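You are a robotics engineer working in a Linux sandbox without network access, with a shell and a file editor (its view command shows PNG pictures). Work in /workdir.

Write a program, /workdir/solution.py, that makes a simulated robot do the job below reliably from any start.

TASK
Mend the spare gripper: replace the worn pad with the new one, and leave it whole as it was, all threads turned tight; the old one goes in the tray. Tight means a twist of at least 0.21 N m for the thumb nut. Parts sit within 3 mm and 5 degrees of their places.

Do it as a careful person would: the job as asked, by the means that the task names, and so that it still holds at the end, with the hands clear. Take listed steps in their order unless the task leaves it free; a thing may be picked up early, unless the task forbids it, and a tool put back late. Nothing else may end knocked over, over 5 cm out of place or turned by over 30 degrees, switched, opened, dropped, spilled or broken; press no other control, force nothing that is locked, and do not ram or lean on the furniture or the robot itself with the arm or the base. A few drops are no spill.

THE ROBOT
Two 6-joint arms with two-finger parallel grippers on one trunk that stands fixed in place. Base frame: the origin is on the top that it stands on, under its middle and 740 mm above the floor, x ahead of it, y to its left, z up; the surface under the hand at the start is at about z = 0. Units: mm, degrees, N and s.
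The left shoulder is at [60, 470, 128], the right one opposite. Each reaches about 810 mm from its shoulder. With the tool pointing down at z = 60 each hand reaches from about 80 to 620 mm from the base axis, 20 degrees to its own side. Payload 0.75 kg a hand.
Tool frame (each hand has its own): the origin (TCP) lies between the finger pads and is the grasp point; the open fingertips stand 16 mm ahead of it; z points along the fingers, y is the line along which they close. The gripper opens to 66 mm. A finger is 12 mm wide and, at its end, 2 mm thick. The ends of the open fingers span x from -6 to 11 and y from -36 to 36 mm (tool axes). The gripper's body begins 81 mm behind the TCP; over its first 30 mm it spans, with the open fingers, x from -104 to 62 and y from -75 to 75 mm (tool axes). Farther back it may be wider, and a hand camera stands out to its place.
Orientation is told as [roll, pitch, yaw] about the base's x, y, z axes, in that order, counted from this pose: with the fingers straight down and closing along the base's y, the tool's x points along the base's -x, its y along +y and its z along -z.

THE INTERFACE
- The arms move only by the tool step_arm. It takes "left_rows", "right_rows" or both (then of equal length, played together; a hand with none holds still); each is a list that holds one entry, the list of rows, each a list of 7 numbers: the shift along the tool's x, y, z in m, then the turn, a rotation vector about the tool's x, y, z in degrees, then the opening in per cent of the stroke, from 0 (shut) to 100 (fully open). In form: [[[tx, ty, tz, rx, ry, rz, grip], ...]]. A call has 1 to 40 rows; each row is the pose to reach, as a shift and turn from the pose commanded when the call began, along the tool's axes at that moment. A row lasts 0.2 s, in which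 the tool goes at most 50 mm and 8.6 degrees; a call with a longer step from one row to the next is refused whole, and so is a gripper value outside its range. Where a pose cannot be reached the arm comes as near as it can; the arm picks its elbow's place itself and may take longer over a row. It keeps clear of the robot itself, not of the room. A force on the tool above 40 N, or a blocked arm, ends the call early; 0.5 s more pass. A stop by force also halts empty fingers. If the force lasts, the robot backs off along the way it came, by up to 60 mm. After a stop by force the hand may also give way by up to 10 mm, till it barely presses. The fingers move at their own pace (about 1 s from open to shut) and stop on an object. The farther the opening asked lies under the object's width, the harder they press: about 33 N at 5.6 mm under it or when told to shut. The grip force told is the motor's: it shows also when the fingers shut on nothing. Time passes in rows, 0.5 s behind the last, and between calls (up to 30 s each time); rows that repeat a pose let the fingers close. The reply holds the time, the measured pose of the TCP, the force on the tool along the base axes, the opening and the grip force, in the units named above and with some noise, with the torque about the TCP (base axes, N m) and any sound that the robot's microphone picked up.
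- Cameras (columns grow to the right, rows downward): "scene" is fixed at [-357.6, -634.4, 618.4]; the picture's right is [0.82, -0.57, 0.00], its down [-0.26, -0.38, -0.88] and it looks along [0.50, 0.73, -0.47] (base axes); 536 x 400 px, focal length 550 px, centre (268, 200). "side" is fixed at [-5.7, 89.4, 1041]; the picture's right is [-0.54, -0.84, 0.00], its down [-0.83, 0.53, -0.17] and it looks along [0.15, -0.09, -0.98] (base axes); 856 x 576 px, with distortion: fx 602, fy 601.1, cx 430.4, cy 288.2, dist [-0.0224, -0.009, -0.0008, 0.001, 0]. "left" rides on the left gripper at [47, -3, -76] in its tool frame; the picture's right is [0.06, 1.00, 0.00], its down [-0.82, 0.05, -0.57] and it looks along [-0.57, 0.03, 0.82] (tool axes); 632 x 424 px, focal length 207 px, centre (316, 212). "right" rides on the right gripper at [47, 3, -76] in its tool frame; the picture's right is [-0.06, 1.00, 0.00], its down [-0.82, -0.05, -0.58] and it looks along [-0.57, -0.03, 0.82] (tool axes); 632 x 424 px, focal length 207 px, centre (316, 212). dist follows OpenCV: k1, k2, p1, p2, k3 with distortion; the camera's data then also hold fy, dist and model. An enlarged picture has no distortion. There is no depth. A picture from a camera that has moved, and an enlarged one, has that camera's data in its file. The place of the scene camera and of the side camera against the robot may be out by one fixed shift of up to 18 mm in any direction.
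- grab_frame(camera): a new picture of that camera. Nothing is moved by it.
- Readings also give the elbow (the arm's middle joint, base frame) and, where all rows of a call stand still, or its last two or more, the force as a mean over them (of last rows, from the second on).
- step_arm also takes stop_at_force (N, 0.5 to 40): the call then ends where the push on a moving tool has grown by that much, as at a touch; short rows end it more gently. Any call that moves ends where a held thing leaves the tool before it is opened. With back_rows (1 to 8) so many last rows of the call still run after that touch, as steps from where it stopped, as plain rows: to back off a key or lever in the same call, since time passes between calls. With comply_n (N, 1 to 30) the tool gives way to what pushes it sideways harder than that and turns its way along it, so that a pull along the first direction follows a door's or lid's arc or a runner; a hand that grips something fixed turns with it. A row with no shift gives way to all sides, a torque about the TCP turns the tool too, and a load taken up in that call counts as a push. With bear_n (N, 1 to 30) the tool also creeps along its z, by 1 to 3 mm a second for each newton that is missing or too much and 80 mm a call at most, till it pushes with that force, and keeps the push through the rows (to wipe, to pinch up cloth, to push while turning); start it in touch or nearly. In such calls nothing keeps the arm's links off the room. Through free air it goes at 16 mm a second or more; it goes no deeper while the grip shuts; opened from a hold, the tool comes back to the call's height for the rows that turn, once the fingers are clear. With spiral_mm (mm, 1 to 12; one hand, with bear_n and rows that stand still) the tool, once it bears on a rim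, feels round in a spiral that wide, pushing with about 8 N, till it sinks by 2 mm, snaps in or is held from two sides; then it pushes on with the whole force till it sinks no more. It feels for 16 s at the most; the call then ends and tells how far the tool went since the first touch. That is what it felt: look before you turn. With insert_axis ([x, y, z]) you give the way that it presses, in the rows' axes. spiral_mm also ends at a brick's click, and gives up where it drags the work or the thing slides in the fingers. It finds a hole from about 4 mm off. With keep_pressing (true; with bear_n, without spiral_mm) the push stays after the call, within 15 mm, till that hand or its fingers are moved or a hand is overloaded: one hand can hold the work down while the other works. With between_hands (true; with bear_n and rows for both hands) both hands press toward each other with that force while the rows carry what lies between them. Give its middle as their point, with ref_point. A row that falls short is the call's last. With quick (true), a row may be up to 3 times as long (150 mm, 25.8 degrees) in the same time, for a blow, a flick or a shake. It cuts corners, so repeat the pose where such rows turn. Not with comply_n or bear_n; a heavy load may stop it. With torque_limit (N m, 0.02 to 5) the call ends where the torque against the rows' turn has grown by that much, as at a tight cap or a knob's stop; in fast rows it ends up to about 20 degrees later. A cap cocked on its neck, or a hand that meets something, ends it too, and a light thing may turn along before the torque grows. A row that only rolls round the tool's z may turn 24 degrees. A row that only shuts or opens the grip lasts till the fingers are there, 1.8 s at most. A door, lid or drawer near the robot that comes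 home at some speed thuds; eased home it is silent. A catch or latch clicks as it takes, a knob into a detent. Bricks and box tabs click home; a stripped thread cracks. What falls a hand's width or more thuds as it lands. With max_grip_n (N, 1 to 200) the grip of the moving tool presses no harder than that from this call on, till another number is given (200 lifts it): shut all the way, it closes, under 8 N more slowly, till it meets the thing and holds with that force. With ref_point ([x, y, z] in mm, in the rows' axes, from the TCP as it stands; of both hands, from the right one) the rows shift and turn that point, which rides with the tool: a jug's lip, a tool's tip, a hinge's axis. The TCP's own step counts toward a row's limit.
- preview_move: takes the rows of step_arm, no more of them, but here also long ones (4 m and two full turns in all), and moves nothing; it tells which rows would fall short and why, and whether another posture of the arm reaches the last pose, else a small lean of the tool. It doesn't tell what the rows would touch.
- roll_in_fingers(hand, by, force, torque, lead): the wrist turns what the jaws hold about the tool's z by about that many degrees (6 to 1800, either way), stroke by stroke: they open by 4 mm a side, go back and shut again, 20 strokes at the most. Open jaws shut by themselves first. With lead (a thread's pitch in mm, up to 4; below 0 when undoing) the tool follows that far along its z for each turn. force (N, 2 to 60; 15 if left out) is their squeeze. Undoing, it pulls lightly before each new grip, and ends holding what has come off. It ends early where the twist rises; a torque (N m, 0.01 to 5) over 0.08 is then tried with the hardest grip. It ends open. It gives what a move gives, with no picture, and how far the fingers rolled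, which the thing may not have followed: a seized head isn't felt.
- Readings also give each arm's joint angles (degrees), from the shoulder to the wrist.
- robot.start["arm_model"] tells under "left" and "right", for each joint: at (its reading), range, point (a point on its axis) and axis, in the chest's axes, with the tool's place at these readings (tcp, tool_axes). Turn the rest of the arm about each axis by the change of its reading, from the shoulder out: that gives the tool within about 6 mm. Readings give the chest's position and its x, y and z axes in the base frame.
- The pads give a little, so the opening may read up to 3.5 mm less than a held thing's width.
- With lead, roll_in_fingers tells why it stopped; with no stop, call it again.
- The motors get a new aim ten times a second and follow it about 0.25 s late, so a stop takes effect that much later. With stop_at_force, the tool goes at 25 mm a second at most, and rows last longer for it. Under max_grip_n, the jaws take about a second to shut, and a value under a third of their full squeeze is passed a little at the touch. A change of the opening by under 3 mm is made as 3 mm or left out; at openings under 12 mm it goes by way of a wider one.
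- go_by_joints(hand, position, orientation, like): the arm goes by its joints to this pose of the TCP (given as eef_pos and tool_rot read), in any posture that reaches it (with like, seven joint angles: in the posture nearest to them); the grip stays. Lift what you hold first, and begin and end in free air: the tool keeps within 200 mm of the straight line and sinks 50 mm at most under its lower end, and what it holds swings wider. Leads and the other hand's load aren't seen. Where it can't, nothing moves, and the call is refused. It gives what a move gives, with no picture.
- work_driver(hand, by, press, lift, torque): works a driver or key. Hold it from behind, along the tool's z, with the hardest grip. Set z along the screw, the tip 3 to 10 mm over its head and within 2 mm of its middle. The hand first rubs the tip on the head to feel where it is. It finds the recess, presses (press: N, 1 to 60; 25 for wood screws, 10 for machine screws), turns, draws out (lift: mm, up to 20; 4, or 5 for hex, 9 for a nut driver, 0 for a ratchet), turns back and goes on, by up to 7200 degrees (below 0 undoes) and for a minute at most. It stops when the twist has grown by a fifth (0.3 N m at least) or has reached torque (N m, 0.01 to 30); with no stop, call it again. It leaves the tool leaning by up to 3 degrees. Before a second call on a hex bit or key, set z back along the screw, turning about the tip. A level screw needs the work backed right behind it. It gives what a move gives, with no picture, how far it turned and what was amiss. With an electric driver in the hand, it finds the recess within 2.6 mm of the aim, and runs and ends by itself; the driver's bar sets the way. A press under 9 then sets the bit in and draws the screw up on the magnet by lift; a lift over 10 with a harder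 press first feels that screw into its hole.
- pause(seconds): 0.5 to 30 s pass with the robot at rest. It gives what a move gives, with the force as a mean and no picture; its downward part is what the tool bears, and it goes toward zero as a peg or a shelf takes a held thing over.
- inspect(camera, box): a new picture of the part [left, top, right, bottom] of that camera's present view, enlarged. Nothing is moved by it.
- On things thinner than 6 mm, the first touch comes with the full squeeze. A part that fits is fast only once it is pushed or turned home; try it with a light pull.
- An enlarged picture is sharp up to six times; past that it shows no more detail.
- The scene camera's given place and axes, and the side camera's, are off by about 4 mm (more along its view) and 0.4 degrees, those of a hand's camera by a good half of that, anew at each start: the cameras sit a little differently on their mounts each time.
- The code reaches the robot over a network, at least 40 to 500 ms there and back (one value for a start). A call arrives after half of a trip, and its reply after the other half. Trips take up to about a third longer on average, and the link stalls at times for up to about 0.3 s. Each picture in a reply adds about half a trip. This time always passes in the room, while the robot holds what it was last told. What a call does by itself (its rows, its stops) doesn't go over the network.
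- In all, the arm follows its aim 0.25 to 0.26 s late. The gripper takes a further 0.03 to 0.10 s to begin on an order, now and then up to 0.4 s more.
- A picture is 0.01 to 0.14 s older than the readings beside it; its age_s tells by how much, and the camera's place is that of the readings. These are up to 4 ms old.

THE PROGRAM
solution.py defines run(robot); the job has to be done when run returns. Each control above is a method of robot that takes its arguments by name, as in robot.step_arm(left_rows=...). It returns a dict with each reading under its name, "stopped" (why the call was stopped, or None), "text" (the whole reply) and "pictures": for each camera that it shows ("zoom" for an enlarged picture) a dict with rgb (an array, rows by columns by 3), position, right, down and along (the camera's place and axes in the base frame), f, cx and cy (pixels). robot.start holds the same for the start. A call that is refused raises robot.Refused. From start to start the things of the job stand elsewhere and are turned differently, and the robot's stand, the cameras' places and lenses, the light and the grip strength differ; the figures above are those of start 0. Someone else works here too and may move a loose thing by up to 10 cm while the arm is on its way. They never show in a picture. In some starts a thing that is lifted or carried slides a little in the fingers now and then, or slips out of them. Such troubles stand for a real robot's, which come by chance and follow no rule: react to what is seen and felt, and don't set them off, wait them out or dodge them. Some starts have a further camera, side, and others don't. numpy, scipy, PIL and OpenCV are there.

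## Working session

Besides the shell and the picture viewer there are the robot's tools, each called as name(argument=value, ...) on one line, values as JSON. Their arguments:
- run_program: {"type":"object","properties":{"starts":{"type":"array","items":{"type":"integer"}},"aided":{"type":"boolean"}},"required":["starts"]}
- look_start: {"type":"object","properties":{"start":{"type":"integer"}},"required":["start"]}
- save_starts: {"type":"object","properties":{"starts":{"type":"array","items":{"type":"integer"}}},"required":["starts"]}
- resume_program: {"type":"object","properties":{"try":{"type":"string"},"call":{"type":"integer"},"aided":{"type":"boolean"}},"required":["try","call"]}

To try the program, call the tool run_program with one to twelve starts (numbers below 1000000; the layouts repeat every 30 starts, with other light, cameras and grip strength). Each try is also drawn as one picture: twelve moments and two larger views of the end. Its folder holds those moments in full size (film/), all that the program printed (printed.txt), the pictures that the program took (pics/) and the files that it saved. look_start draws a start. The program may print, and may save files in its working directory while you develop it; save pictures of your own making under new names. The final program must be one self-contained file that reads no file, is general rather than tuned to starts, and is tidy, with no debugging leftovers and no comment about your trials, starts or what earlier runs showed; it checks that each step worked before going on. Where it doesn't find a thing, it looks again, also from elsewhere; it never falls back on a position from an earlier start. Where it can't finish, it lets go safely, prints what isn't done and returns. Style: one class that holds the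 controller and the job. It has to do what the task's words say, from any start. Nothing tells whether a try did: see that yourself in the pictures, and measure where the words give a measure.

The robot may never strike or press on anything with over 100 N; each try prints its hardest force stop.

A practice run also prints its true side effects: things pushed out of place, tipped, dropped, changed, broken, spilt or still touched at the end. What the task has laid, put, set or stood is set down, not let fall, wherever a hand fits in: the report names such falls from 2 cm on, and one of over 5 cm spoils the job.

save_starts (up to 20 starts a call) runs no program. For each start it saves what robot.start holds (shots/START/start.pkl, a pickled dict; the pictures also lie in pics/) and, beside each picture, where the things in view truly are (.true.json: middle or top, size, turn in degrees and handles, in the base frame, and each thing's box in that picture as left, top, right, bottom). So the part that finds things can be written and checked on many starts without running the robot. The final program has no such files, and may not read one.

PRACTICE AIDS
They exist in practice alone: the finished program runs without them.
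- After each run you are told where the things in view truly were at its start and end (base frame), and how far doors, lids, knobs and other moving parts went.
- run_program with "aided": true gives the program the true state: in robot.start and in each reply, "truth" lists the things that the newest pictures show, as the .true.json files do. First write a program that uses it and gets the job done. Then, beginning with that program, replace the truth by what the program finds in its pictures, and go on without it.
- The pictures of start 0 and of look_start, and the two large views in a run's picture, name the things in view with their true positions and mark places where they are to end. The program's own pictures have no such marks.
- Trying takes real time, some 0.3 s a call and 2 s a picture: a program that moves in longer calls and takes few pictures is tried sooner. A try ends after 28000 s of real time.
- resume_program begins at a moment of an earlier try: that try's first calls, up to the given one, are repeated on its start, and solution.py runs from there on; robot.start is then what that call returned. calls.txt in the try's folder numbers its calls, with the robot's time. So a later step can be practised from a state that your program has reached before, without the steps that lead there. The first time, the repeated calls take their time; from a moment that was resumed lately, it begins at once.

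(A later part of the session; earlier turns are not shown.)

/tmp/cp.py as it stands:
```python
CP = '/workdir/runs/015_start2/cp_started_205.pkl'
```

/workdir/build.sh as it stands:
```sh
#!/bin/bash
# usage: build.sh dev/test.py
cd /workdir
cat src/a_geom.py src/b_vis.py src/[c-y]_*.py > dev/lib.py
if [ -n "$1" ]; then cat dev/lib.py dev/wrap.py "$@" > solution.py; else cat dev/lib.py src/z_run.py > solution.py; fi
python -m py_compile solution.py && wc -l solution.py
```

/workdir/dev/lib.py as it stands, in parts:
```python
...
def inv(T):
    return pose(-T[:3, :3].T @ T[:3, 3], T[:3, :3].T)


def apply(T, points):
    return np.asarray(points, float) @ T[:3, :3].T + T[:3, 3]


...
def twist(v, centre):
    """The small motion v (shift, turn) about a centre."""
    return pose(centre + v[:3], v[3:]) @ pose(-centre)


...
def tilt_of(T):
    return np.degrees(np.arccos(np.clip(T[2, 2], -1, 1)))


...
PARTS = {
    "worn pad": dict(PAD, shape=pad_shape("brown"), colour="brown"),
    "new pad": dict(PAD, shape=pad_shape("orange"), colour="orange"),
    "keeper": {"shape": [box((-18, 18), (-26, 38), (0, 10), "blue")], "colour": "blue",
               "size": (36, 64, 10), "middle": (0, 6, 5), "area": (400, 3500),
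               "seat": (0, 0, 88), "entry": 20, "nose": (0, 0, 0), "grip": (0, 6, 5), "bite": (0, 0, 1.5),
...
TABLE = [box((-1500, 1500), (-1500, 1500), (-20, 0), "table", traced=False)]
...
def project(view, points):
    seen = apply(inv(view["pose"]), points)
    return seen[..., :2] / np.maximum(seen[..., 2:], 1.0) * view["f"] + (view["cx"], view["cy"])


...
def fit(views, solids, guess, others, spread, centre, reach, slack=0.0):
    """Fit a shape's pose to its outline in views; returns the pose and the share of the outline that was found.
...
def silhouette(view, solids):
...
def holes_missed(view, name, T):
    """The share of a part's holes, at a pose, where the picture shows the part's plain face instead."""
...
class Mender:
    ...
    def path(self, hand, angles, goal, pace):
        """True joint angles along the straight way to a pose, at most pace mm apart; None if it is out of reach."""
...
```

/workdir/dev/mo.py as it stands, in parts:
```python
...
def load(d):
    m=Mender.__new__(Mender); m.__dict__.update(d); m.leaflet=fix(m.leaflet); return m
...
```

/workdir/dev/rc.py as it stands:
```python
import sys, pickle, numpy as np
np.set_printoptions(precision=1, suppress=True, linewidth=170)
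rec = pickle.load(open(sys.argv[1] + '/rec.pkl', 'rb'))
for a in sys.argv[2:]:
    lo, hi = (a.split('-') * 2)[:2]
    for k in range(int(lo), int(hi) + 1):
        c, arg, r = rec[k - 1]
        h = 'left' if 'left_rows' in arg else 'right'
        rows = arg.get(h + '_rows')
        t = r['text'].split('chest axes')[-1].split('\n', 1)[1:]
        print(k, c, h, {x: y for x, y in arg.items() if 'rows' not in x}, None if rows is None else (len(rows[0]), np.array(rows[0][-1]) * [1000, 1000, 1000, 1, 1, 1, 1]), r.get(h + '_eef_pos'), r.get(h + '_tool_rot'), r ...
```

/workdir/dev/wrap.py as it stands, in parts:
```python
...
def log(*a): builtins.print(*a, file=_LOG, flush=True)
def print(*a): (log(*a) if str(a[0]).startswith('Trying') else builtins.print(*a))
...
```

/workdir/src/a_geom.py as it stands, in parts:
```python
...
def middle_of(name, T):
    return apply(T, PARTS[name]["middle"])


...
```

View /tmp/a.jpg

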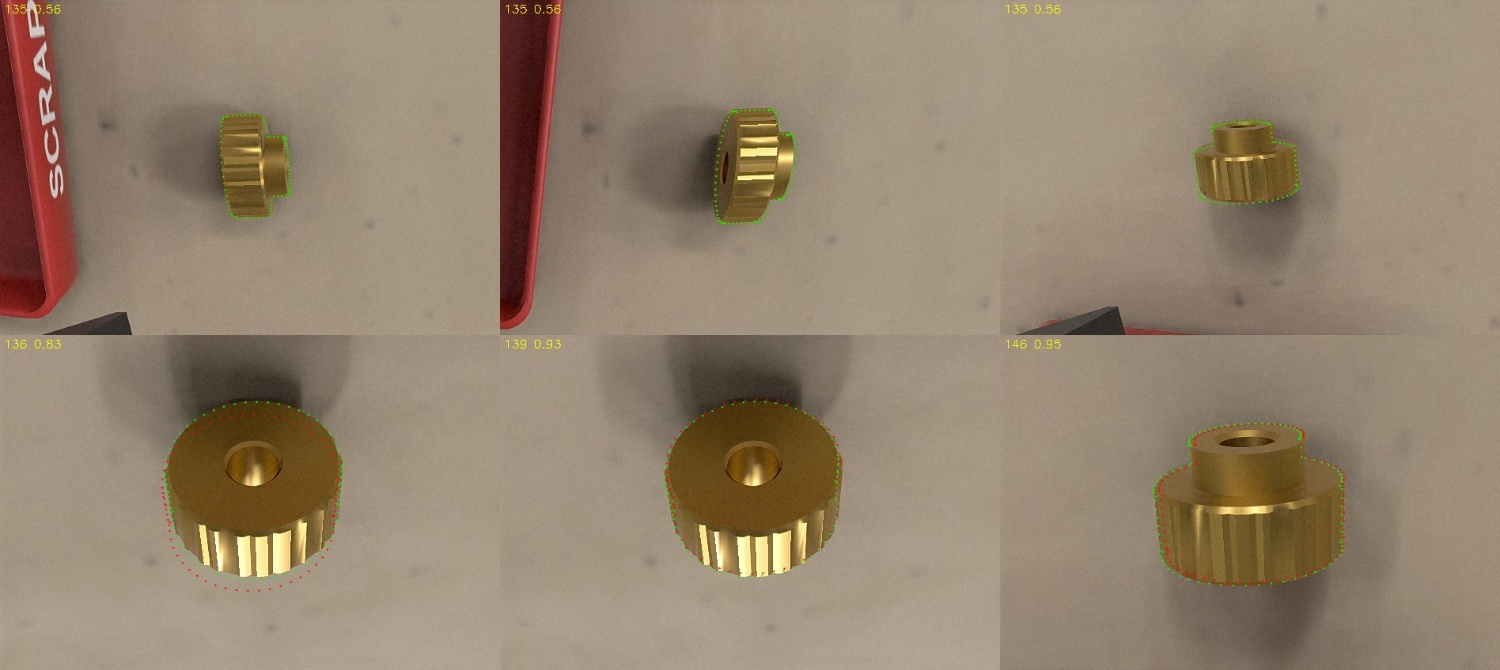

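```bash
cd /workdir && ls runs/*/mo_*.pkl | wc -l && cat dev/mo.py && cat > dev/mk.py <<'E'
import sys, glob, pickle, re
sys.path.insert(0, '/workdir/dev')
from lib import *
np.set_printoptions(precision=2, suppress=True, linewidth=170)
MARKS = {"nut": [(0, 17.5, 4.5), (0, 0, 4.5), (0, 0, 8.2)], "keeper": [(0, 10, 4.5), (-17, 10, 3.5), (0, 0, 4.5), (-17, 0, 3.5)]}
def rims_shown(view, name, T, lim=0.15, det=False):
    eye, free, score = apply(inv(T), view["pose"][:3, 3]), ~silhouette(view, view["mask"]), 0.0
    tone = cv2.GaussianBlur(np.log(view["rgb"].mean(axis=2) + 10), (0, 0), 1.2)
    angles = np.linspace(0, 2 * np.pi, 24, endpoint=False); D = []
    for y, z, radius in MARKS[name]:
        way = eye - (0, y, z)
        if way[2] * (1 if z else -1) > 0.5 * np.linalg.norm(way):
            rings = np.multiply.outer(radius + np.linspace(-0.9, 0.9, 10), np.c_[np.cos(angles), np.sin(angles), 0 * angles])
            pixels = project(view, apply(T, rings + (0, y, z))).T[::-1] - 0.5
            steps = np.ptp(map_coordinates(tone, pixels, order=1), axis=1)
            ok = map_coordinates(free, pixels, order=0).all(axis=1)
            score += np.mean(np.clip(steps / lim - 1, -1, 1) * ok); D.append(np.percentile(steps, [25, 50, 75]))
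    return (score, D) if det else score
if __name__ == '__main__':
  for f in sorted(glob.glob('runs/*/mo_*.pkl')):
    d, name, views, masks, close, s, T = pickle.load(open(f, 'rb'))
    if name not in MARKS or s < 0.5: continue
    twin = T @ twist(np.r_[0, 0, 0, PARTS[name]["twin"]], np.array(PARTS[name]["middle"]))
    out = []
    for v in close:
        Ts = [fit([v], PARTS[name]['shape'], A, TABLE, (2, 2, 2, .3, .3, .3), PARTS[name]['middle'], 3)[0] for A in (T,)]
        A = Ts[0]; B = A @ twist(np.r_[0, 0, 0, PARTS[name]["twin"]], np.array(PARTS[name]["middle"]))
        out.append('%5.2f %5.2f (%.2f %.2f)' % (rims_shown(v, name, A), rims_shown(v, name, B), holes_missed(v, name, A), holes_missed(v, name, B)))
    print(f[5:-4], name[:3], '%3.0f' % tilt_of(T), ' | '.join(out))
E
python dev/mk.py
```

```text
157
from rec import *
import glob,time,lib
from multiprocessing import Pool
def fix(L): return [dict(s,radii=np.zeros(len(s['samples']))) for s in L]
def load(d):
    m=Mender.__new__(Mender); m.__dict__.update(d); m.leaflet=fix(m.leaflet); return m
def one(f):
    d,name,views,masks,close,s0,T0=pickle.load(open(f,'rb')); m=load(d); t=time.time()
    s,T=m.make_out(name,views,masks,close)
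    ims=[]; extra=''
    if 'twin' in PARTS[name]:
        twin = T @ twist(np.r_[0, 0, 0, PARTS[name]["twin"]], np.array(PARTS[name]["middle"])); extra=str(np.array([[holes_missed(v,name,a) for v in close] for a in (T,twin)]).round(2).tolist())
    for v in close:
        im=np.ascontiguousarray(v['rgb'][:,:,::-1]); P,n,st=outline(v,moved(PARTS[name]['shape'],T),TABLE+m.obstacles(name))
        for u in project(v,P) if len(P) else []: cv2.circle(im,(int((u[0]-.5)*8),int((u[1]-.5)*8)),6,(0,255,0),-1,cv2.LINE_AA,3)
        ims.append(cv2.resize(im,(632,424)))
    cv2.imwrite('/tmp/mo_'+f.split('/')[-2]+'_'+f.split('_')[-1][:-4]+'.jpg',np.hstack(ims+[ims[0]*0]*(3-len(ims))))
    c=apply(T,{'nut':(0,0,9),'keeper':(0,6,5)}.get(name,(0,-6.5,26)))
    L=[t for t in m.now.get('truth',[]) if t['name']=={'nut':'thumb nut','keeper':'pad keeper'}.get(name,name) and 'centre' in t]
    if not L: return '%s %s old %.2f new %.2f no truth'%(f[8:],name,s0,s)
    tr=min(L,key=lambda t:np.linalg.norm(t['centre']-c))
    return '%s %s old %.2f tilt %.0f | new %.2f tilt %.1f | true %s tilt %s | err %s yaw %.0f  %.0fs'%(f[8:],name,s0,tilt_of(T0),s,tilt_of(T),np.array(tr['centre']).astype(int),tr['tilt'],(c-tr['centre']).round(1),(yaw_of(T)-90-tr['yaw']+180)%360-180,time.time()-t)+' '+extra
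if __name__=='__main__':
    with Pool(2) as p:
        for r in p.imap(one,sys.argv[1:]): print(r,flush=True)
021_start2/mo_87 nut  87  0.00  0.00 (0.00 0.00) |  0.00  0.00 (0.00 0.00)
021_start23/mo_132 kee   3  1.92 -1.64 (0.02 0.98) |  1.99 -1.73 (0.00 1.00) |  1.80 -1.54 (0.02 0.98)
021_start23/mo_86 nut  14  0.78 -0.84 (0.12 0.62) |  1.00  0.17 (0.13 0.14) |  0.97 -0.56 (0.14 0.33)
021_start25/mo_119 kee   6  1.92 -1.54 (0.03 1.00) |  1.99 -1.66 (0.00 0.96) |  1.82 -1.57 (0.05 0.99)
021_start25/mo_393 nut 175  0.69  0.80 (0.06 0.11) |  0.94  0.47 (0.05 0.13) |  0.69  0.11 (0.05 0.24)
021_start25/mo_442 nut  37  0.74 -0.62 (0.23 0.73) |  0.82 -0.77 (0.19 0.52) |  0.43 -0.61 (0.00 0.00)
021_start25/mo_94 nut 167  0.32  0.34 (0.17 0.17) | -0.40  1.00 (0.27 0.01) | -0.20  0.22 (0.24 0.20)
021_start26/mo_103 kee   4  1.57 -1.76 (0.03 1.00) |  1.69 -1.69 (0.01 1.00) |  1.44 -1.45 (0.06 0.83)
021_start26/mo_125 kee   5  1.67 -1.70 (0.03 1.00) |  1.62 -1.73 (0.03 1.00) |  1.55 -1.35 (0.07 0.83)
021_start27/mo_1274 nut 175  0.42  0.63 (0.10 0.15) |  0.69  0.72 (0.06 0.12) |  0.83 -0.16 (0.14 0.32)
021_start27/mo_1331 nut 176  0.45  0.91 (0.08 0.13) |  0.74  0.73 (0.03 0.12) |  0.84 -0.04 (0.10 0.28)
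021_start27/mo_1723 nut 176  0.39  0.90 (0.09 0.12) |  0.79  0.64 (0.03 0.14) |  0.82 -0.12 (0.11 0.29)
021_start27/mo_1820 nut 176  0.64  0.53 (0.05 0.18) |  0.63  0.76 (0.02 0.10) |  0.84 -0.05 (0.10 0.28)
021_start27/mo_86 nut 165  0.01  0.99 (0.28 0.02) | -0.08  0.41 (0.32 0.17) | -0.19  0.63 (0.31 0.13)
021_start27/mo_937 nut 173  0.22  0.90 (0.13 0.12) |  0.68  0.51 (0.09 0.14) |  0.78 -0.11 (0.15 0.30)
021_start28/mo_114 kee   6  0.94 -1.67 (0.18 0.99) |  1.62 -1.69 (0.02 0.99) |  1.40 -1.42 (0.06 0.94)
021_start28/mo_137 kee   5  1.88 -1.67 (0.05 1.00) |  1.96 -1.67 (0.00 0.99) |  1.90 -1.61 (0.04 1.00)
021_start28/mo_215 kee   2  1.86 -1.63 (0.03 0.99) |  1.73 -1.65 (0.00 0.99) |  1.91 -1.60 (0.02 0.99)
021_start28/mo_227 kee   4  1.86 -1.62 (0.01 1.00) |  1.98 -1.67 (0.00 0.99) |  1.94 -1.63 (0.02 1.00)
021_start28/mo_239 kee   3  1.84 -1.62 (0.04 0.99) |  1.78 -1.66 (0.00 0.98) |  1.94 -1.61 (0.04 1.00)
021_start28/mo_251 kee   7  1.28 -1.67 (0.09 1.00) |  1.94 -1.61 (0.00 0.99) |  0.62 -1.63 (0.22 0.99)
021_start28/mo_263 kee   5  1.86 -1.61 (0.03 0.99) |  1.88 -1.66 (0.00 0.98) |  1.87 -1.58 (0.02 1.00)
021_start28/mo_275 kee   4  1.87 -1.60 (0.04 0.99) |  1.92 -1.68 (0.00 0.98) |  1.95 -1.65 (0.04 1.00)
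021_start28/mo_287 kee   5  1.76 -1.65 (0.06 1.00) |  1.83 -1.68 (0.00 0.98) |  1.96 -1.59 (0.06 1.00)
021_start28/mo_299 kee   5  1.90 -1.62 (0.01 0.99) |  1.96 -1.68 (0.00 0.99) |  1.84 -1.65 (0.02 1.00)
021_start28/mo_311 kee   6  1.85 -1.65 (0.04 1.00) |  1.86 -1.65 (0.00 0.98) |  1.86 -1.52 (0.05 1.00)
021_start28/mo_323 kee   3  1.86 -1.66 (0.04 0.99) |  1.79 -1.67 (0.00 0.99) |  1.89 -1.65 (0.05 1.00)
021_start28/mo_335 kee   3  1.83 -1.65 (0.04 1.00) |  1.79 -1.70 (0.00 1.00) |  1.94 -1.65 (0.02 1.00)
021_start28/mo_347 kee   3  1.87 -1.60 (0.04 0.99) |  1.81 -1.70 (0.00 0.98) |  1.86 -1.57 (0.02 1.00)
021_start28/mo_359 kee   5  1.73 -1.60 (0.06 0.98) |  1.92 -1.63 (0.00 0.98) |  1.60 -1.64 (0.09 1.00)
021_start28/mo_371 kee   5  1.86 -1.64 (0.05 0.99) |  1.85 -1.64 (0.00 0.97) |  1.93 -1.66 (0.05 1.00)
021_start28/mo_383 kee   4  1.83 -1.62 (0.05 1.00) |  1.84 -1.65 (0.00 0.99) |  1.94 -1.63 (0.05 1.00)
021_start28/mo_395 kee   3  1.92 -1.63 (0.04 0.99) |  1.79 -1.62 (0.00 0.98) |  1.91 -1.69 (0.04 1.00)
021_start28/mo_407 kee   3  1.89 -1.65 (0.04 1.00) |  1.88 -1.70 (0.00 0.98) |  1.88 -1.65 (0.03 1.00)
021_start28/mo_419 kee   2  1.85 -1.64 (0.03 1.00) |  1.78 -1.66 (0.00 0.98) |  1.98 -1.62 (0.03 1.00)
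022_start23/mo_88 nut 180  0.76  0.72 (0.00 0.09) |  0.77  0.07 (0.07 0.24) |  0.71  0.45 (0.03 0.17)
022_start25/mo_115 kee   0  1.81 -1.56 (0.02 1.00) |  1.97 -1.73 (0.00 0.91) |  1.94 -1.57 (0.03 0.96)
022_start25/mo_88 nut 172  0.82  0.30 (0.11 0.15) |  0.60  0.11 (0.09 0.24) |  0.89  0.24 (0.10 0.16)
022_start26/mo_100 kee   0  1.58 -1.72 (0.02 1.00) |  1.64 -1.74 (0.01 1.00) |  1.48 -1.39 (0.08 0.76)
022_start26/mo_121 kee   0  1.51 -1.66 (0.02 1.00) |  1.60 -1.69 (0.01 1.00) |  1.47 -1.42 (0.04 0.83)
022_start27/mo_85 nut  41  0.74 -1.01 (0.09 0.44) |  0.90 -1.10 (0.14 0.78) |  0.77 -1.01 (0.08 0.43)
022_start28/mo_101 kee   0  1.66 -1.62 (0.02 0.99) |  1.63 -1.64 (0.01 0.98) |  1.52 -1.34 (0.06 0.90)
022_start28/mo_130 kee   0  1.83 -1.65 (0.03 0.99) |  1.86 -1.66 (0.00 0.98) |  1.88 -1.65 (0.04 1.00)
023_start2/mo_101 nut 180  0.69  0.37 (0.08 0.20) |  0.73 -0.14 (0.03 0.29) |  0.81 -0.21 (0.09 0.32)
023_start2/mo_281 kee   0  1.94 -1.86 (0.02 1.00) |  1.87 -1.86 (0.02 1.00) |  1.94 -1.85 (0.00 1.00)
023_start2/mo_445 nut  90  0.00  0.00 (0.00 0.00) |  0.00  0.00 (0.00 0.00) |  0.00  0.00 (0.00 0.00)
023_start2/mo_482 nut   0  0.87 -0.71 (0.08 0.26) |  1.00 -0.62 (0.05 0.24) |  1.00 -0.72 (0.06 0.27)
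023_start23/mo_135 kee  22  2.00 -1.64 (0.02 0.99) |  1.99 -1.60 (0.02 1.00) |  1.90 -1.50 (0.01 1.00)
023_start23/mo_308 kee  21  1.65 -1.54 (0.07 0.99) |  1.90 -1.63 (0.03 1.00) |  1.68 -1.62 (0.02 1.00)
023_start23/mo_370 nut  43  1.00 -1.06 (0.05 0.64) |  1.00 -0.87 (0.03 0.42) |  1.00 -0.69 (0.00 0.00)
023_start23/mo_394 nut 180  0.66  0.63 (0.08 0.15) |  0.69  0.11 (0.03 0.21) |  0.45  0.68 (0.05 0.09)
023_start23/mo_441 nut  90  0.00  0.00 (0.00 0.00) |  0.00  0.00 (0.00 0.00) |  0.00  0.00 (0.00 0.00)
023_start23/mo_470 nut   0  1.00 -0.72 (0.10 0.31) |  1.00 -0.75 (0.07 0.29) |  1.00 -0.31 (0.00 0.17)
023_start23/mo_87 nut   0  1.00 -0.65 (0.08 0.27) |  1.00 -0.69 (0.08 0.31) |  1.00 -0.70 (0.05 0.34)
023_start25/mo_108 kee   0  1.84 -1.57 (0.02 0.99) |  1.96 -1.65 (0.00 0.97) |  1.90 -1.66 (0.01 1.00)
023_start25/mo_415 nut  90  0.00  0.00 (0.00 0.00) |  0.00  0.00 (0.00 0.00) |  0.00  0.00 (0.00 0.00)
023_start25/mo_487 nut   0  1.00 -0.48 (0.06 0.22) |  1.00 -0.92 (0.00 0.41) |  1.00 -0.81 (0.05 0.37)
023_start25/mo_555 nut   0  1.00 -0.50 (0.06 0.22) |  1.00 -0.76 (0.00 0.34) |  1.00 -0.57 (0.05 0.37)
023_start25/mo_84 nut 180  0.85  0.39 (0.05 0.19) |  0.88  0.64 (0.00 0.13) |  0.87  0.23 (0.07 0.20)
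```

```bash
cd /workdir && cat > /tmp/q.py <<'E'
import sys; sys.path.insert(0,'/workdir/dev')
from mk import *
ims=[]
for f in ['022_start23/mo_88','023_start23/mo_394','023_start25/mo_84','023_start2/mo_101','023_start23/mo_470']:
    d, name, views, masks, close, s, T = pickle.load(open('runs/'+f+'.pkl', 'rb'))
    row=[]
    for v in close:
        A=fit([v], PARTS[name]['shape'], T, TABLE, (2, 2, 2, .3, .3, .3), PARTS[name]['middle'], 3)[0]
        print(f, np.array(rims_shown(v,name,A,det=True)[1]).round(2).tolist())
        im=np.ascontiguousarray(v['rgb'][:,:,::-1]); c=project(v,middle_of(name,A)).astype(int)
        z=0 if tilt_of(A)>90 else 17.5
        a=np.linspace(0,2*np.pi,12,endpoint=False)
        im=cv2.resize(im,None,fx=2,fy=2,interpolation=cv2.INTER_CUBIC)
        for r in (4.5,8.2):
            for u in project(v,apply(A,np.c_[r*np.cos(a),r*np.sin(a),z+0*a])): cv2.circle(im,(int(u[0]*2-.5),int(u[1]*2-.5)),1,(0,255,0),-1)
        im=cv2.copyMakeBorder(im,200,200,200,200,0); row.append(im[c[1]*2+50:c[1]*2+350,c[0]*2+50:c[0]*2+350])
    ims.append(np.vstack(row))
cv2.imwrite('/tmp/a.jpg',np.hstack(ims))
E
python /tmp/q.py
```

```text
022_start23/mo_88 [[0.83, 0.94, 1.64], [0.02, 0.04, 0.22]]
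022_start23/mo_88 [[0.75, 0.81, 0.87], [0.03, 0.04, 0.23]]
022_start23/mo_88 [[0.44, 0.64, 1.47], [0.06, 0.08, 0.12]]
023_start23/mo_394 [[0.51, 0.58, 1.43], [0.04, 0.07, 0.14]]
023_start23/mo_394 [[0.52, 0.78, 1.55], [0.05, 0.07, 0.13]]
023_start23/mo_394 [[0.66, 0.71, 1.45], [0.03, 0.07, 0.1]]
023_start25/mo_84 [[0.48, 0.83, 1.56], [0.07, 0.1, 0.2]]
023_start25/mo_84 [[0.93, 0.97, 1.97], [0.02, 0.03, 0.83]]
023_start25/mo_84 [[0.67, 0.74, 1.82], [0.03, 0.07, 0.51]]
023_start2/mo_101 [[0.47, 0.67, 1.68], [0.04, 0.06, 0.13]]
023_start2/mo_101 [[0.72, 0.81, 1.19], [0.05, 0.07, 0.12]]
023_start2/mo_101 [[0.81, 0.85, 0.91], [0.02, 0.04, 0.29]]
023_start23/mo_470 [[0.46, 0.56, 1.46]]
023_start23/mo_470 [[0.55, 0.72, 1.11]]
023_start23/mo_470 [[1.0, 1.09, 1.96]]
```

View /tmp/a.jpg

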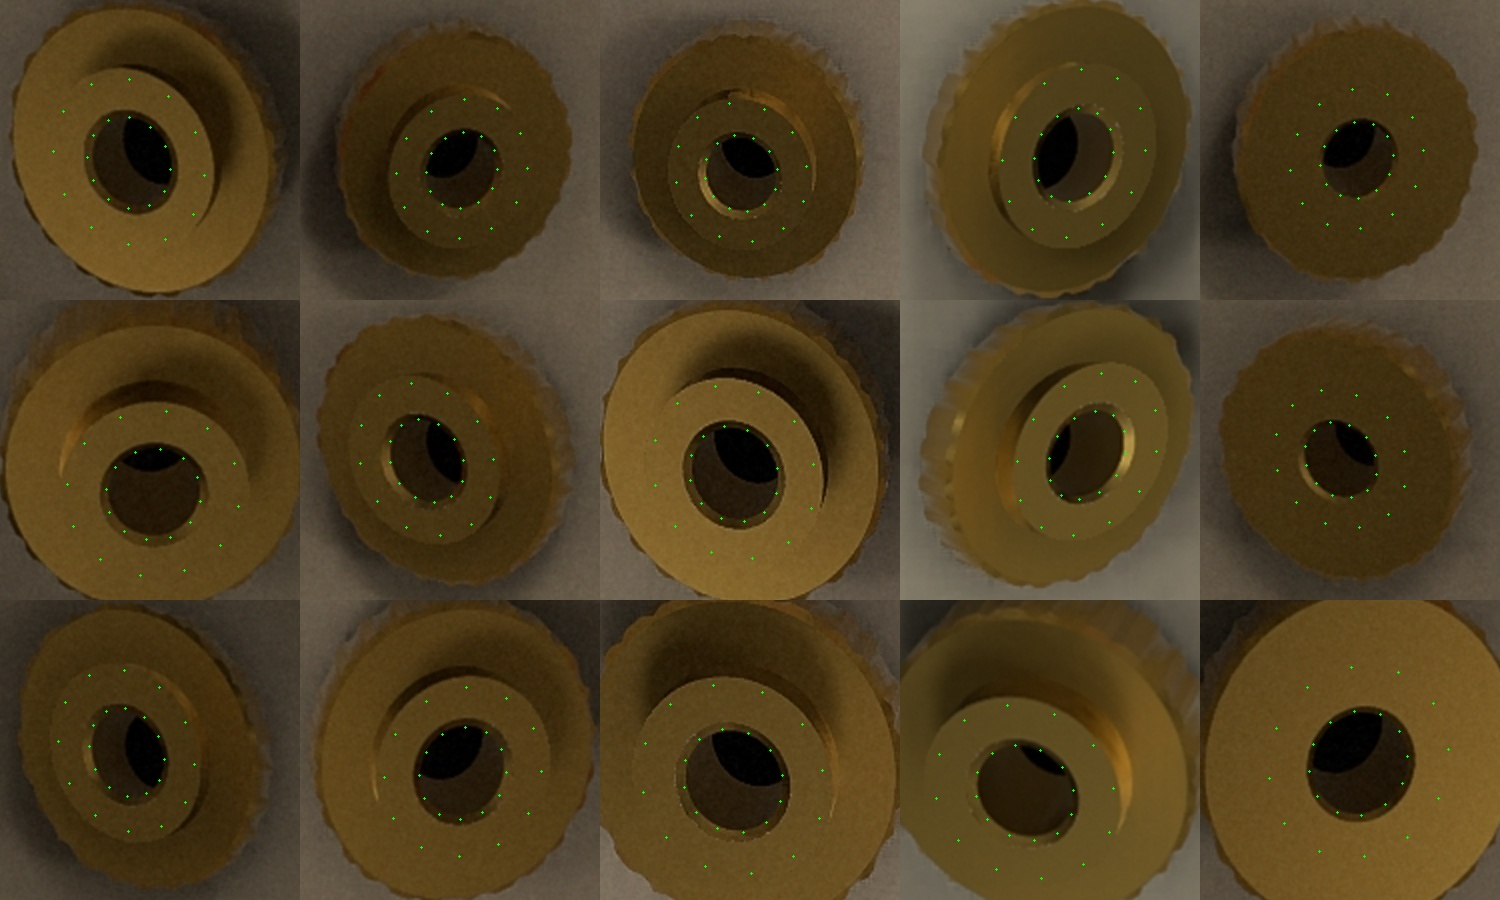

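```bash
cd /workdir && cat > /tmp/q.py <<'E'
import sys; sys.path.insert(0,'/workdir/dev')
from mk import *
def holes_shown(view, name, T, rr=0.0, band=0.8, lim=0.35):
    part = PARTS[name]
    eye = apply(inv(T), view["pose"][:3, 3]) - part["middle"]
    if abs(eye[2]) < 0.6 * np.linalg.norm(eye): return 0.0
    tone = cv2.GaussianBlur(np.log(view["rgb"].mean(axis=2) + 10), (0, 0), 1.2)
    angles = np.linspace(0, 2 * np.pi, 24, endpoint=False)
    circle = np.c_[np.cos(angles), np.sin(angles), 0 * angles]
    rims = np.hstack([np.multiply.outer(radius + rr + np.linspace(-band, band, 9), circle) + (0, y, part["size"][2] * (eye[2] > 0)) for y, radius in part["holes"]])
    steps = np.ptp(map_coordinates(tone, project(view, apply(T, rims)).T[::-1] - 0.5, order=1), axis=1)
    return np.minimum(steps / lim, 1).mean()
D=[]
for f in sorted(glob.glob('runs/02[23]*/mo_*.pkl')):
    d, name, views, masks, close, s, T = pickle.load(open(f, 'rb'))
    if name not in MARKS or s < 0.5: continue
    for v in close:
        A=fit([v], PARTS[name]['shape'], T, TABLE, (2, 2, 2, .3, .3, .3), PARTS[name]['middle'], 3)[0]
        B = A @ twist(np.r_[0, 0, 0, PARTS[name]["twin"]], np.array(PARTS[name]["middle"]))
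        D.append((name,v,A,B))
for rr,band,lim in [(0,.8,.35),(0,.8,.25),(0,.8,.5),(0,.6,.35),(-.2,.8,.35),(-.3,.6,.35),(0,1.1,.35)]:
    print(rr,band,lim)
    for nm,up in (('nut',1),('nut',0),('keeper',1)):
        R=np.array([(holes_shown(v,n,A,rr,band,lim),holes_shown(v,n,B,rr,band,lim)) for n,v,A,B in D if n==nm and (tilt_of(A)<85 if up else tilt_of(A)>95)])
        print('  ',nm,up,'own',np.percentile(R[:,0],[0,50]),'twin',np.percentile(R[:,1],[50,100]),'diff',np.percentile(R[:,0]-R[:,1],[0,20,50]))
E
python /tmp/q.py
```

```text
0 0.8 0.35
   nut 1 own [0. 1.] twin [0.37 0.69] diff [0.   0.42 0.54]
   nut 0 own [0.81 1.  ] twin [0.52 0.91] diff [0.09 0.33 0.42]
   keeper 1 own [0.83 0.92] twin [0.07 0.14] diff [0.71 0.8  0.85]
0 0.8 0.25
   nut 1 own [0. 1.] twin [0.45 0.73] diff [0.   0.37 0.49]
   nut 0 own [0.87 1.  ] twin [0.59 0.98] diff [0.02 0.27 0.38]
   keeper 1 own [0.87 0.95] twin [0.1  0.17] diff [0.71 0.81 0.84]
0 0.8 0.5
   nut 1 own [0.   0.98] twin [0.3  0.64] diff [0.   0.44 0.58]
   nut 0 own [0.72 0.97] twin [0.43 0.81] diff [0.17 0.35 0.46]
   keeper 1 own [0.72 0.87] twin [0.05 0.11] diff [0.66 0.75 0.83]
0 0.6 0.35
   nut 1 own [0. 1.] twin [0.28 0.52] diff [0.   0.52 0.6 ]
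   nut 0 own [0.68 0.95] twin [0.39 0.73] diff [0.22 0.36 0.49]
   keeper 1 own [0.75 0.86] twin [0.06 0.12] diff [0.66 0.76 0.81]
-0.2 0.8 0.35
   nut 1 own [0. 1.] twin [0.41 0.65] diff [0.   0.46 0.52]
   nut 0 own [0.83 1.  ] twin [0.53 0.84] diff [0.16 0.29 0.42]
   keeper 1 own [0.81 0.89] twin [0.07 0.14] diff [0.71 0.79 0.84]
-0.3 0.6 0.35
   nut 1 own [0. 1.] twin [0.34 0.51] diff [0.   0.55 0.6 ]
   nut 0 own [0.61 0.98] twin [0.41 0.69] diff [0.2  0.37 0.47]
   keeper 1 own [0.74 0.86] twin [0.06 0.12] diff [0.66 0.73 0.81]
0 1.1 0.35
   nut 1 own [0. 1.] twin [0.53 0.81] diff [0.   0.32 0.44]
   nut 0 own [0.88 1.  ] twin [0.75 1.  ] diff [0.   0.09 0.25]
   keeper 1 own [0.86 0.98] twin [0.09 0.16] diff [0.71 0.82 0.87]
```

```bash
cd /workdir && sed -i "s/r.get(h + '_wrist_force'), r\['stopped'\]/r.get(h + '_wrist_force'), r.get(h + '_opening'), r['stopped']/; s/r.get(h + '_joint angles'), //" dev/rc.py && python dev/rc.py runs/023_start23 352-357 | cut -c1-300; python dev/rc.py runs/023_start2 392-398 | cut -c1-300; sed -e 's/array//g; s/  */ /g' runs/023_start2/log.txt | grep -B14 "TROUBLE 398" | cut -c1-170
```

```text
352 grab_frame right {'camera': 'right'} None None None None None None 
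353 inspect right {'camera': 'right', 'box': [249, 107, 378, 194]} None None None None None None 
354 step_arm right {} (2, array([-1.1, -1. , -3.4, -1.1,  0.3, -4.8, 69.7])) [102.3, -154.7, 72.2] [1.1, -1.7, -0.8] [0.1, 2.9, -0.7] 45.7 None 
355 step_arm right {'stop_at_force': 15} (15, array([ 4.2, -3.1, 51. ,  0.9,  0.3, -0.7, 69.7])) [100.7, -154.8, 26.6] [1.2, -1.6, 0.0] [1.0, 0.4, 0.6] 45.7 None 
356 step_arm right {} (2, array([0., 0., 0., 0., 0., 0., 0.])) [100.0, -154.8, 26.1] [1.3, -1.4, 0.0] [-0.4, 0.7, 5.0] 28.3 None 
357 step_arm right {'stop_at_force': 25} (11, array([ -1.9,   8.8, -50.6,  -2. ,  -0.4,   0.2,   0. ])) [100.5, -154.3, 57.0] [1.6, -1.5, -0.2] [-0.3, -0.2, -1.2] 0.0 stopped in row 7 (right hand): the held thing left the tool; the commanded pose is now the measured one stopped in row 7 (right hand)
392 step_arm right {} (2, array([-0.6,  0.2, -0.1, -0. , -0.1,  0.1, 69.7])) [287.0, -153.8, 15.2] [-3.6, 29.8, -87.3] [-0.9, -1.0, -0.3] 45.9 None 
393 step_arm right {} (2, array([-0.7,  0.1,  0. , -0. , -0.3,  0.1, 69.7])) [286.9, -154.8, 14.6] [-3.6, 29.4, -87.3] [-0.6, -1.5, -0.3] 45.9 None 
394 step_arm right {} (2, array([-0.7, -0.1,  0. , -0. , -0.3,  0. , 69.7])) [287.4, -156.0, 14.2] [-3.7, 29.0, -87.5] [-1.9, -1.5, 0.0] 45.9 None 
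395 step_arm right {} (4, array([-0.6, -0.4, -0.3,  0.2, -0.2,  0.1, 69.7])) [286.1, -155.3, 14.6] [-3.9, 29.2, -87.3] [-2.0, -0.8, 0.9] 45.9 None 
396 step_arm right {} (2, array([ 4.6, -2.2, -0.5, -0.8,  2.4, -1.4, 69.7])) [287.4, -149.1, 17.0] [-2.6, 31.7, -86.1] [1.6, 1.6, -0.6] 45.9 None 
397 step_arm right {} (2, array([0., 0., 0., 0., 0., 0., 0.])) [287.2, -149.5, 16.8] [-2.7, 31.6, -86.4] [1.6, 1.0, 0.5] 28.1 None 
398 step_arm right {'stop_at_force': 25} (11, array([ 25. ,   5.4, -38.6,  -1.1,  -0.1,  -0.3,   0. ])) [287.6, -149.6, 34.8] [-2.3, 31.4, -85.8] [0.6, -0.2, -1.4] 0.0 stopped in row 5 (right hand): the held thing left the tool; the commanded pose is now the measured one stopped in row 5 (right hand
 fit refine 0.78
 fit 115 share 0.88 moved [-0.42 0.68 -3.4 0. 0. 0.92] at [ 295.56 -147.58 8.6 ] yaw 0.9 tilt 0.0
 holes nut 0.12 0.13 tilt 0 
 fit refine 0.79
 fit 116 share 0.32 moved [-0.21 0.68 -0.13 0. 0. -1.25] at [ 296.08 -146.98 14.44] yaw -1.3 tilt 0.0
 holes nut 0.00 0.00 tilt 43 
 fit refine 0.27
 fit 117 share 0.36 moved [-0.16 -1.33 -0.91 -0. 0. 0.97] at [ 295.69 -148.26 13.79] yaw 1.0 tilt 0.0
 holes nut 0.00 0.00 tilt 90 
 fit refine 0.27
 sight right nut (([ 295.55, -147.36, 18.02]), 'yaw -178.0 tilt 179.1')
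 truth nut [288.0, -148.0, 9.0] 107.0 180 mine-true [7.56 0.77 0.02] yaw -15.0 tilt 179.1
 next_grip nut right GRIP 1s yaw -90 tilt 150 (([ 300. , -191.82, 17.52]), 'tilt 100')
 settle 8 [-0.92 -7.56 -4.25 -1.95 0.48 -1.09]
TROUBLE 398 the nut has slipped out of the fingers
```

```bash
cd /workdir && python - <<'E'
import pickle, glob, numpy as np
rec=pickle.load(open('runs/023_start2/rec.pkl','rb'))
for k in range(388,398): print(k, rec[k-1][2].get('right_joint angles'), rec[k-1][2].get('right_eef_pos'))
# distribution of wrist pitch in normal runs
for d in sorted(glob.glob('runs/020_*'))+sorted(glob.glob('runs/01[789]_*'))[:12]:
    try: rec=pickle.load(open(d+'/rec.pkl','rb'))
    except Exception: continue
    A=np.array([r[h+'_joint angles'] for c,a,r in rec for h in ('left','right') if h+'_joint angles' in r])
    print(d, 'elbow', A[:,3].min(), A[:,3].max(), 'wrist', A[:,5].min(), A[:,5].max())
E
```

```text
388 [41.7, 12.5, 0.0, 125.0, 51.4, 35.3, 85.6] [286.1, -147.9, 18.4]
389 [41.7, 12.5, 0.0, 124.7, 48.7, 35.6, 88.8] [286.0, -151.4, 16.5]
390 [41.7, 12.5, 0.0, 124.7, 47.9, 35.4, 89.9] [286.8, -152.7, 15.8]
391 [41.7, 12.5, 0.0, 124.7, 47.2, 35.4, 90.5] [287.0, -154.0, 15.1]
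392 [41.7, 12.5, 0.0, 124.7, 47.2, 35.4, 90.5] [287.0, -153.8, 15.2]
393 [41.7, 12.5, 0.0, 124.6, 46.4, 35.5, 91.2] [286.9, -154.8, 14.6]
394 [41.7, 12.5, 0.0, 124.6, 45.8, 35.5, 92.0] [287.4, -156.0, 14.2]
395 [41.7, 12.5, 0.0, 124.5, 46.0, 35.9, 91.6] [286.1, -155.3, 14.6]
396 [41.7, 12.5, 0.0, 124.9, 50.6, 34.9, 86.6] [287.4, -149.1, 17.0]
397 [41.7, 12.5, 0.0, 125.0, 50.6, 34.8, 86.7] [287.2, -149.5, 16.8]
runs/020_start0 elbow 36.4 130.4 wrist 27.7 114.1
runs/020_start3 elbow 45.1 142.3 wrist 43.8 114.8
runs/017_start0 elbow 36.4 95.6 wrist 105.1 114.7
runs/017_start18 elbow 38.2 110.9 wrist 55.8 114.8
runs/017_start24 elbow 46.9 141.9 wrist 46.1 114.6
runs/017_start5 elbow 50.3 144.4 wrist 46.9 114.8
runs/018_start0 elbow 36.4 130.4 wrist 27.0 114.6
runs/018_start1 elbow 56.8 143.9 wrist 44.3 114.2
runs/018_start10 elbow 39.0 152.1 wrist 45.7 114.5
runs/018_start11 elbow 17.2 133.8 wrist 48.3 115.5
runs/018_start12 elbow 39.3 117.6 wrist 54.5 115.2
runs/018_start18 elbow 23.2 117.4 wrist 55.7 114.9
runs/018_start3 elbow 56.7 95.6 wrist 98.9 115.2
runs/018_start4 elbow 46.3 142.0 wrist 44.5 114.8
```

```bash
cd /workdir && cat res.sh && ls runs/023_start25/cp_t* && cat > solution.py <<'E'
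import numpy as np
def run(robot):
    g = 100
    for d in [(-40,0,-35),(0,0,-45),(45,0,0),(-45,0,0),(0,45,0),(0,-45,0),(20,0,-40)]:
        r = robot.preview_move(right_rows=[[[d[0]/1000*t, d[1]/1000*t, d[2]/1000*t,0,0,0,g] for t in (0.5,1)]])
        print(d, {k: v for k, v in r.items() if k not in ('pictures', 'truth')})
    r = robot.step_arm(right_rows=[[[0,0,-0.005*k,0,0,0,g] for k in range(1,10)]])
    print(r['text'])
E
head -c 600 runs/023_start25/calls.txt; sed -n 540,546p runs/023_start25/calls.txt | cut -c1-100
```

```text
#!/bin/bash
# usage: res.sh run checkpoint-glob test.py  -> builds with CP set, prints call number
f=$(ls /workdir/runs/$1/cp_$2*.pkl | tail -1); echo "CP = '$f'" > /tmp/cp.py; shift; shift; /workdir/build.sh /tmp/cp.py "$@"; echo $f
runs/023_start25/cp_t02_70.pkl
runs/023_start25/cp_t05_95.pkl
runs/023_start25/cp_t08_118.pkl
runs/023_start25/cp_t21_260.pkl
runs/023_start25/cp_t38_472.pkl
runs/023_start25/cp_t40_488.pkl
runs/023_start25/cp_t41_503.pkl
runs/023_start25/cp_t42_510.pkl
runs/023_start25/cp_t43_517.pkl
runs/023_start25/cp_t44_524.pkl
runs/023_start25/cp_t45_538.pkl
runs/023_start25/cp_t47_556.pkl
runs/023_start25/cp_t48_561.pkl
runs/023_start25/cp_t49_567.pkl
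runs/023_start25/cp_t50_570.pkl
runs/023_start25/cp_t51_576.pkl
runs/023_start25/cp_t52_583.pkl
1 3.1 s step_arm
2 6.0 s step_arm
3 7.4 s step_arm
4 7.8 s inspect
5 8.4 s grab_frame
6 12.0 s step_arm
7 12.4 s grab_frame
8 15.7 s step_arm
9 16.0 s grab_frame
10 18.4 s step_arm
11 18.7 s inspect
12 19.4 s grab_frame
13 22.2 s step_arm
14 24.8 s step_arm
15 25.3 s grab_frame
16 28.8 s step_arm
17 29.2 s grab_frame
18 33.1 s step_arm
19 36.6 s step_arm
20 37.0 s grab_frame
21 38.4 s inspect
22 43.0 s step_arm
23 43.4 s grab_frame
24 44.8 s inspect
25 48.9 s step_arm
26 50.2 s step_arm
27 52.7 s step_arm
28 54.1 s step_arm
29 57.6 s step_arm
30 59.1 s step_arm
31 62.8 s step_arm
32 64.1 s ste540 1248.3 s step_arm
541 1249.7 s step_arm
542 1250.8 s step_arm
543 1251.9 s step_arm
544 1255.4 s step_arm
545 1259.3 s step_arm
546 1259.7 s grab_frame
```

resume_program(try="023_start25", call=543, aided=true)

```text
start 25: the program ran to its end; ended at 1257 s after 8 calls; force stops 0; side effects: none; picture: runs/024_start25/film.png
truly, at the start (base frame, mm): finger pad middle [270.0, 24.0, 88.0], turned 90.0 degrees; pad keeper middle [270.0, 62.0, 93.0], turned 90.0 degrees; new pad middle [200.0, 182.0, 26.0], turned 144.0 degrees; pad keeper middle [270.0, -122.0, 93.0], turned -90.0 degrees; thumb nut middle [270.0, 68.0, 107.0], turned -90.0 degrees; thumb nut middle [270.0, -128.0, 107.0], turned -90.0 degrees; worn pad middle [270.0, -84.0, 88.0], turned -90.0 degrees; scrap tray top [190.0, -258.0, 4.0], turned -99.0 degrees; leaflet middle [553.0, -78.0, 133.0], turned -87.0 degrees; tray middle [190.0, -258.0, 15.0], turned -99.0 degrees
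truly, at the end (base frame, mm): finger pad middle [270.0, 24.0, 88.0], turned 90.0 degrees; pad keeper middle [270.0, 62.0, 93.0], turned 90.0 degrees; new pad middle [270.0, -85.0, 88.0], turned -90.0 degrees; pad keeper middle [270.0, -122.0, 93.0], turned -90.0 degrees; thumb nut middle [270.0, 68.0, 107.0], turned -90.0 degrees; thumb nut middle [4.0, -61.0, 9.0], turned 92.0 degrees; worn pad middle [202.0, -256.0, 24.0], turned 73.0 degrees; scrap tray top [206.0, -260.0, 4.0], turned -110.0 degrees; tray middle [206.0, -260.0, 15.0], turned -110.0 degrees
very row is in reach': ''}
(0, 0, -45) {'stopped': None, 'text': 'every row is in reach', 'every row is in reach': ''}
(45, 0, 0) {'stopped': None, 'text': 'every row is in reach', 'every row is in reach': ''}
(-45, 0, 0) {'stopped': None, 'text': "right hand would fall short: row 1, 2 (row 1: the arm would meet the robot's body; short by 23.0 mm and 0.0 degrees; another posture of the arm reaches the last pose)", 'right hand would fall short': "row 1, 2 (row 1: the arm would meet the robot's body; short by 23.0 mm and 0.0 degrees; another posture of the arm reaches the last pose)"}
(0, 45, 0) {'stopped': None, 'text': "right hand would fall short: row 1, 2 (row 1: the arm would meet the robot's body; short by 22.0 mm and 0.0 degrees; no clear posture reaches the last pose from here; it does with the tool turned by [0.0, -10.0, -11.0] degrees about the base axes)", 'right hand would fall short': "row 1, 2 (row 1: the arm would meet the robot's body; short by 22.0 mm and 0.0 degrees; no clear posture reaches the last pose from here; it does with the tool turned by [0.0, -10.0, -11.0] degrees about the base axes)"}
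(0, -45, 0) {'stopped': None, 'text': "right hand would fall short: row 1, 2 (row 1: the arm would meet the robot's body; short by 17.0 mm and 0.0 degrees; no clear posture reaches the last pose from here; it does with the tool turned by [0.0, 10.0, 11.0] degrees about the base axes)", 'right hand would fall short': "row 1, 2 (row 1: the arm would meet the robot's body; short by 17.0 mm and 0.0 degrees; no clear posture reaches the last pose from here; it does with the tool turned by [0.0, 10.0, 11.0] degrees about the base axes)"}
(20, 0, -40) {'stopped': None, 'text': 'every row is in reach', 'every row is in reach': ''}
time: 1257.2
left_eef_pos: [211.9, 349.0, 333.1]
left_tool_rot: [-2.1, -0.8, 3.0]
left_wrist_force: [0.1, 0.5, -0.6]
left_moment: [-0.02, 0.03, 0.01]
left_opening: 54.0
left_finger_force: 0.0
left_joint angles: [37.4, -28.5, 0.0, 96.5, 1.2, 110.1, 40.8]
left_elbow: [-12.0, 524.9, 419.9]
right_eef_pos: [0.3, -94.0, 73.6]
right_tool_rot: [-1.2, -48.8, 90.4]
right_wrist_force: [0.1, 1.5, -1.1]
right_moment: [0.05, 0.01, -0.04]
right_opening: 65.9
right_finger_force: 0.0
right_joint angles: [105.5, -4.1, 0.0, 143.1, -117.2, 14.1, 128.1]
right_elbow: [49.9, -433.1, 431.9]
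right joints allow a turn about the tool's z of: [50.0, -300.0]
chest position: [-0.0, -0.0, 128.1]
chest axes: [[1.0, 0.0, 0.0], [0.0, 1.0, 0.0], [0.0, 0.0, 1.0]]
```

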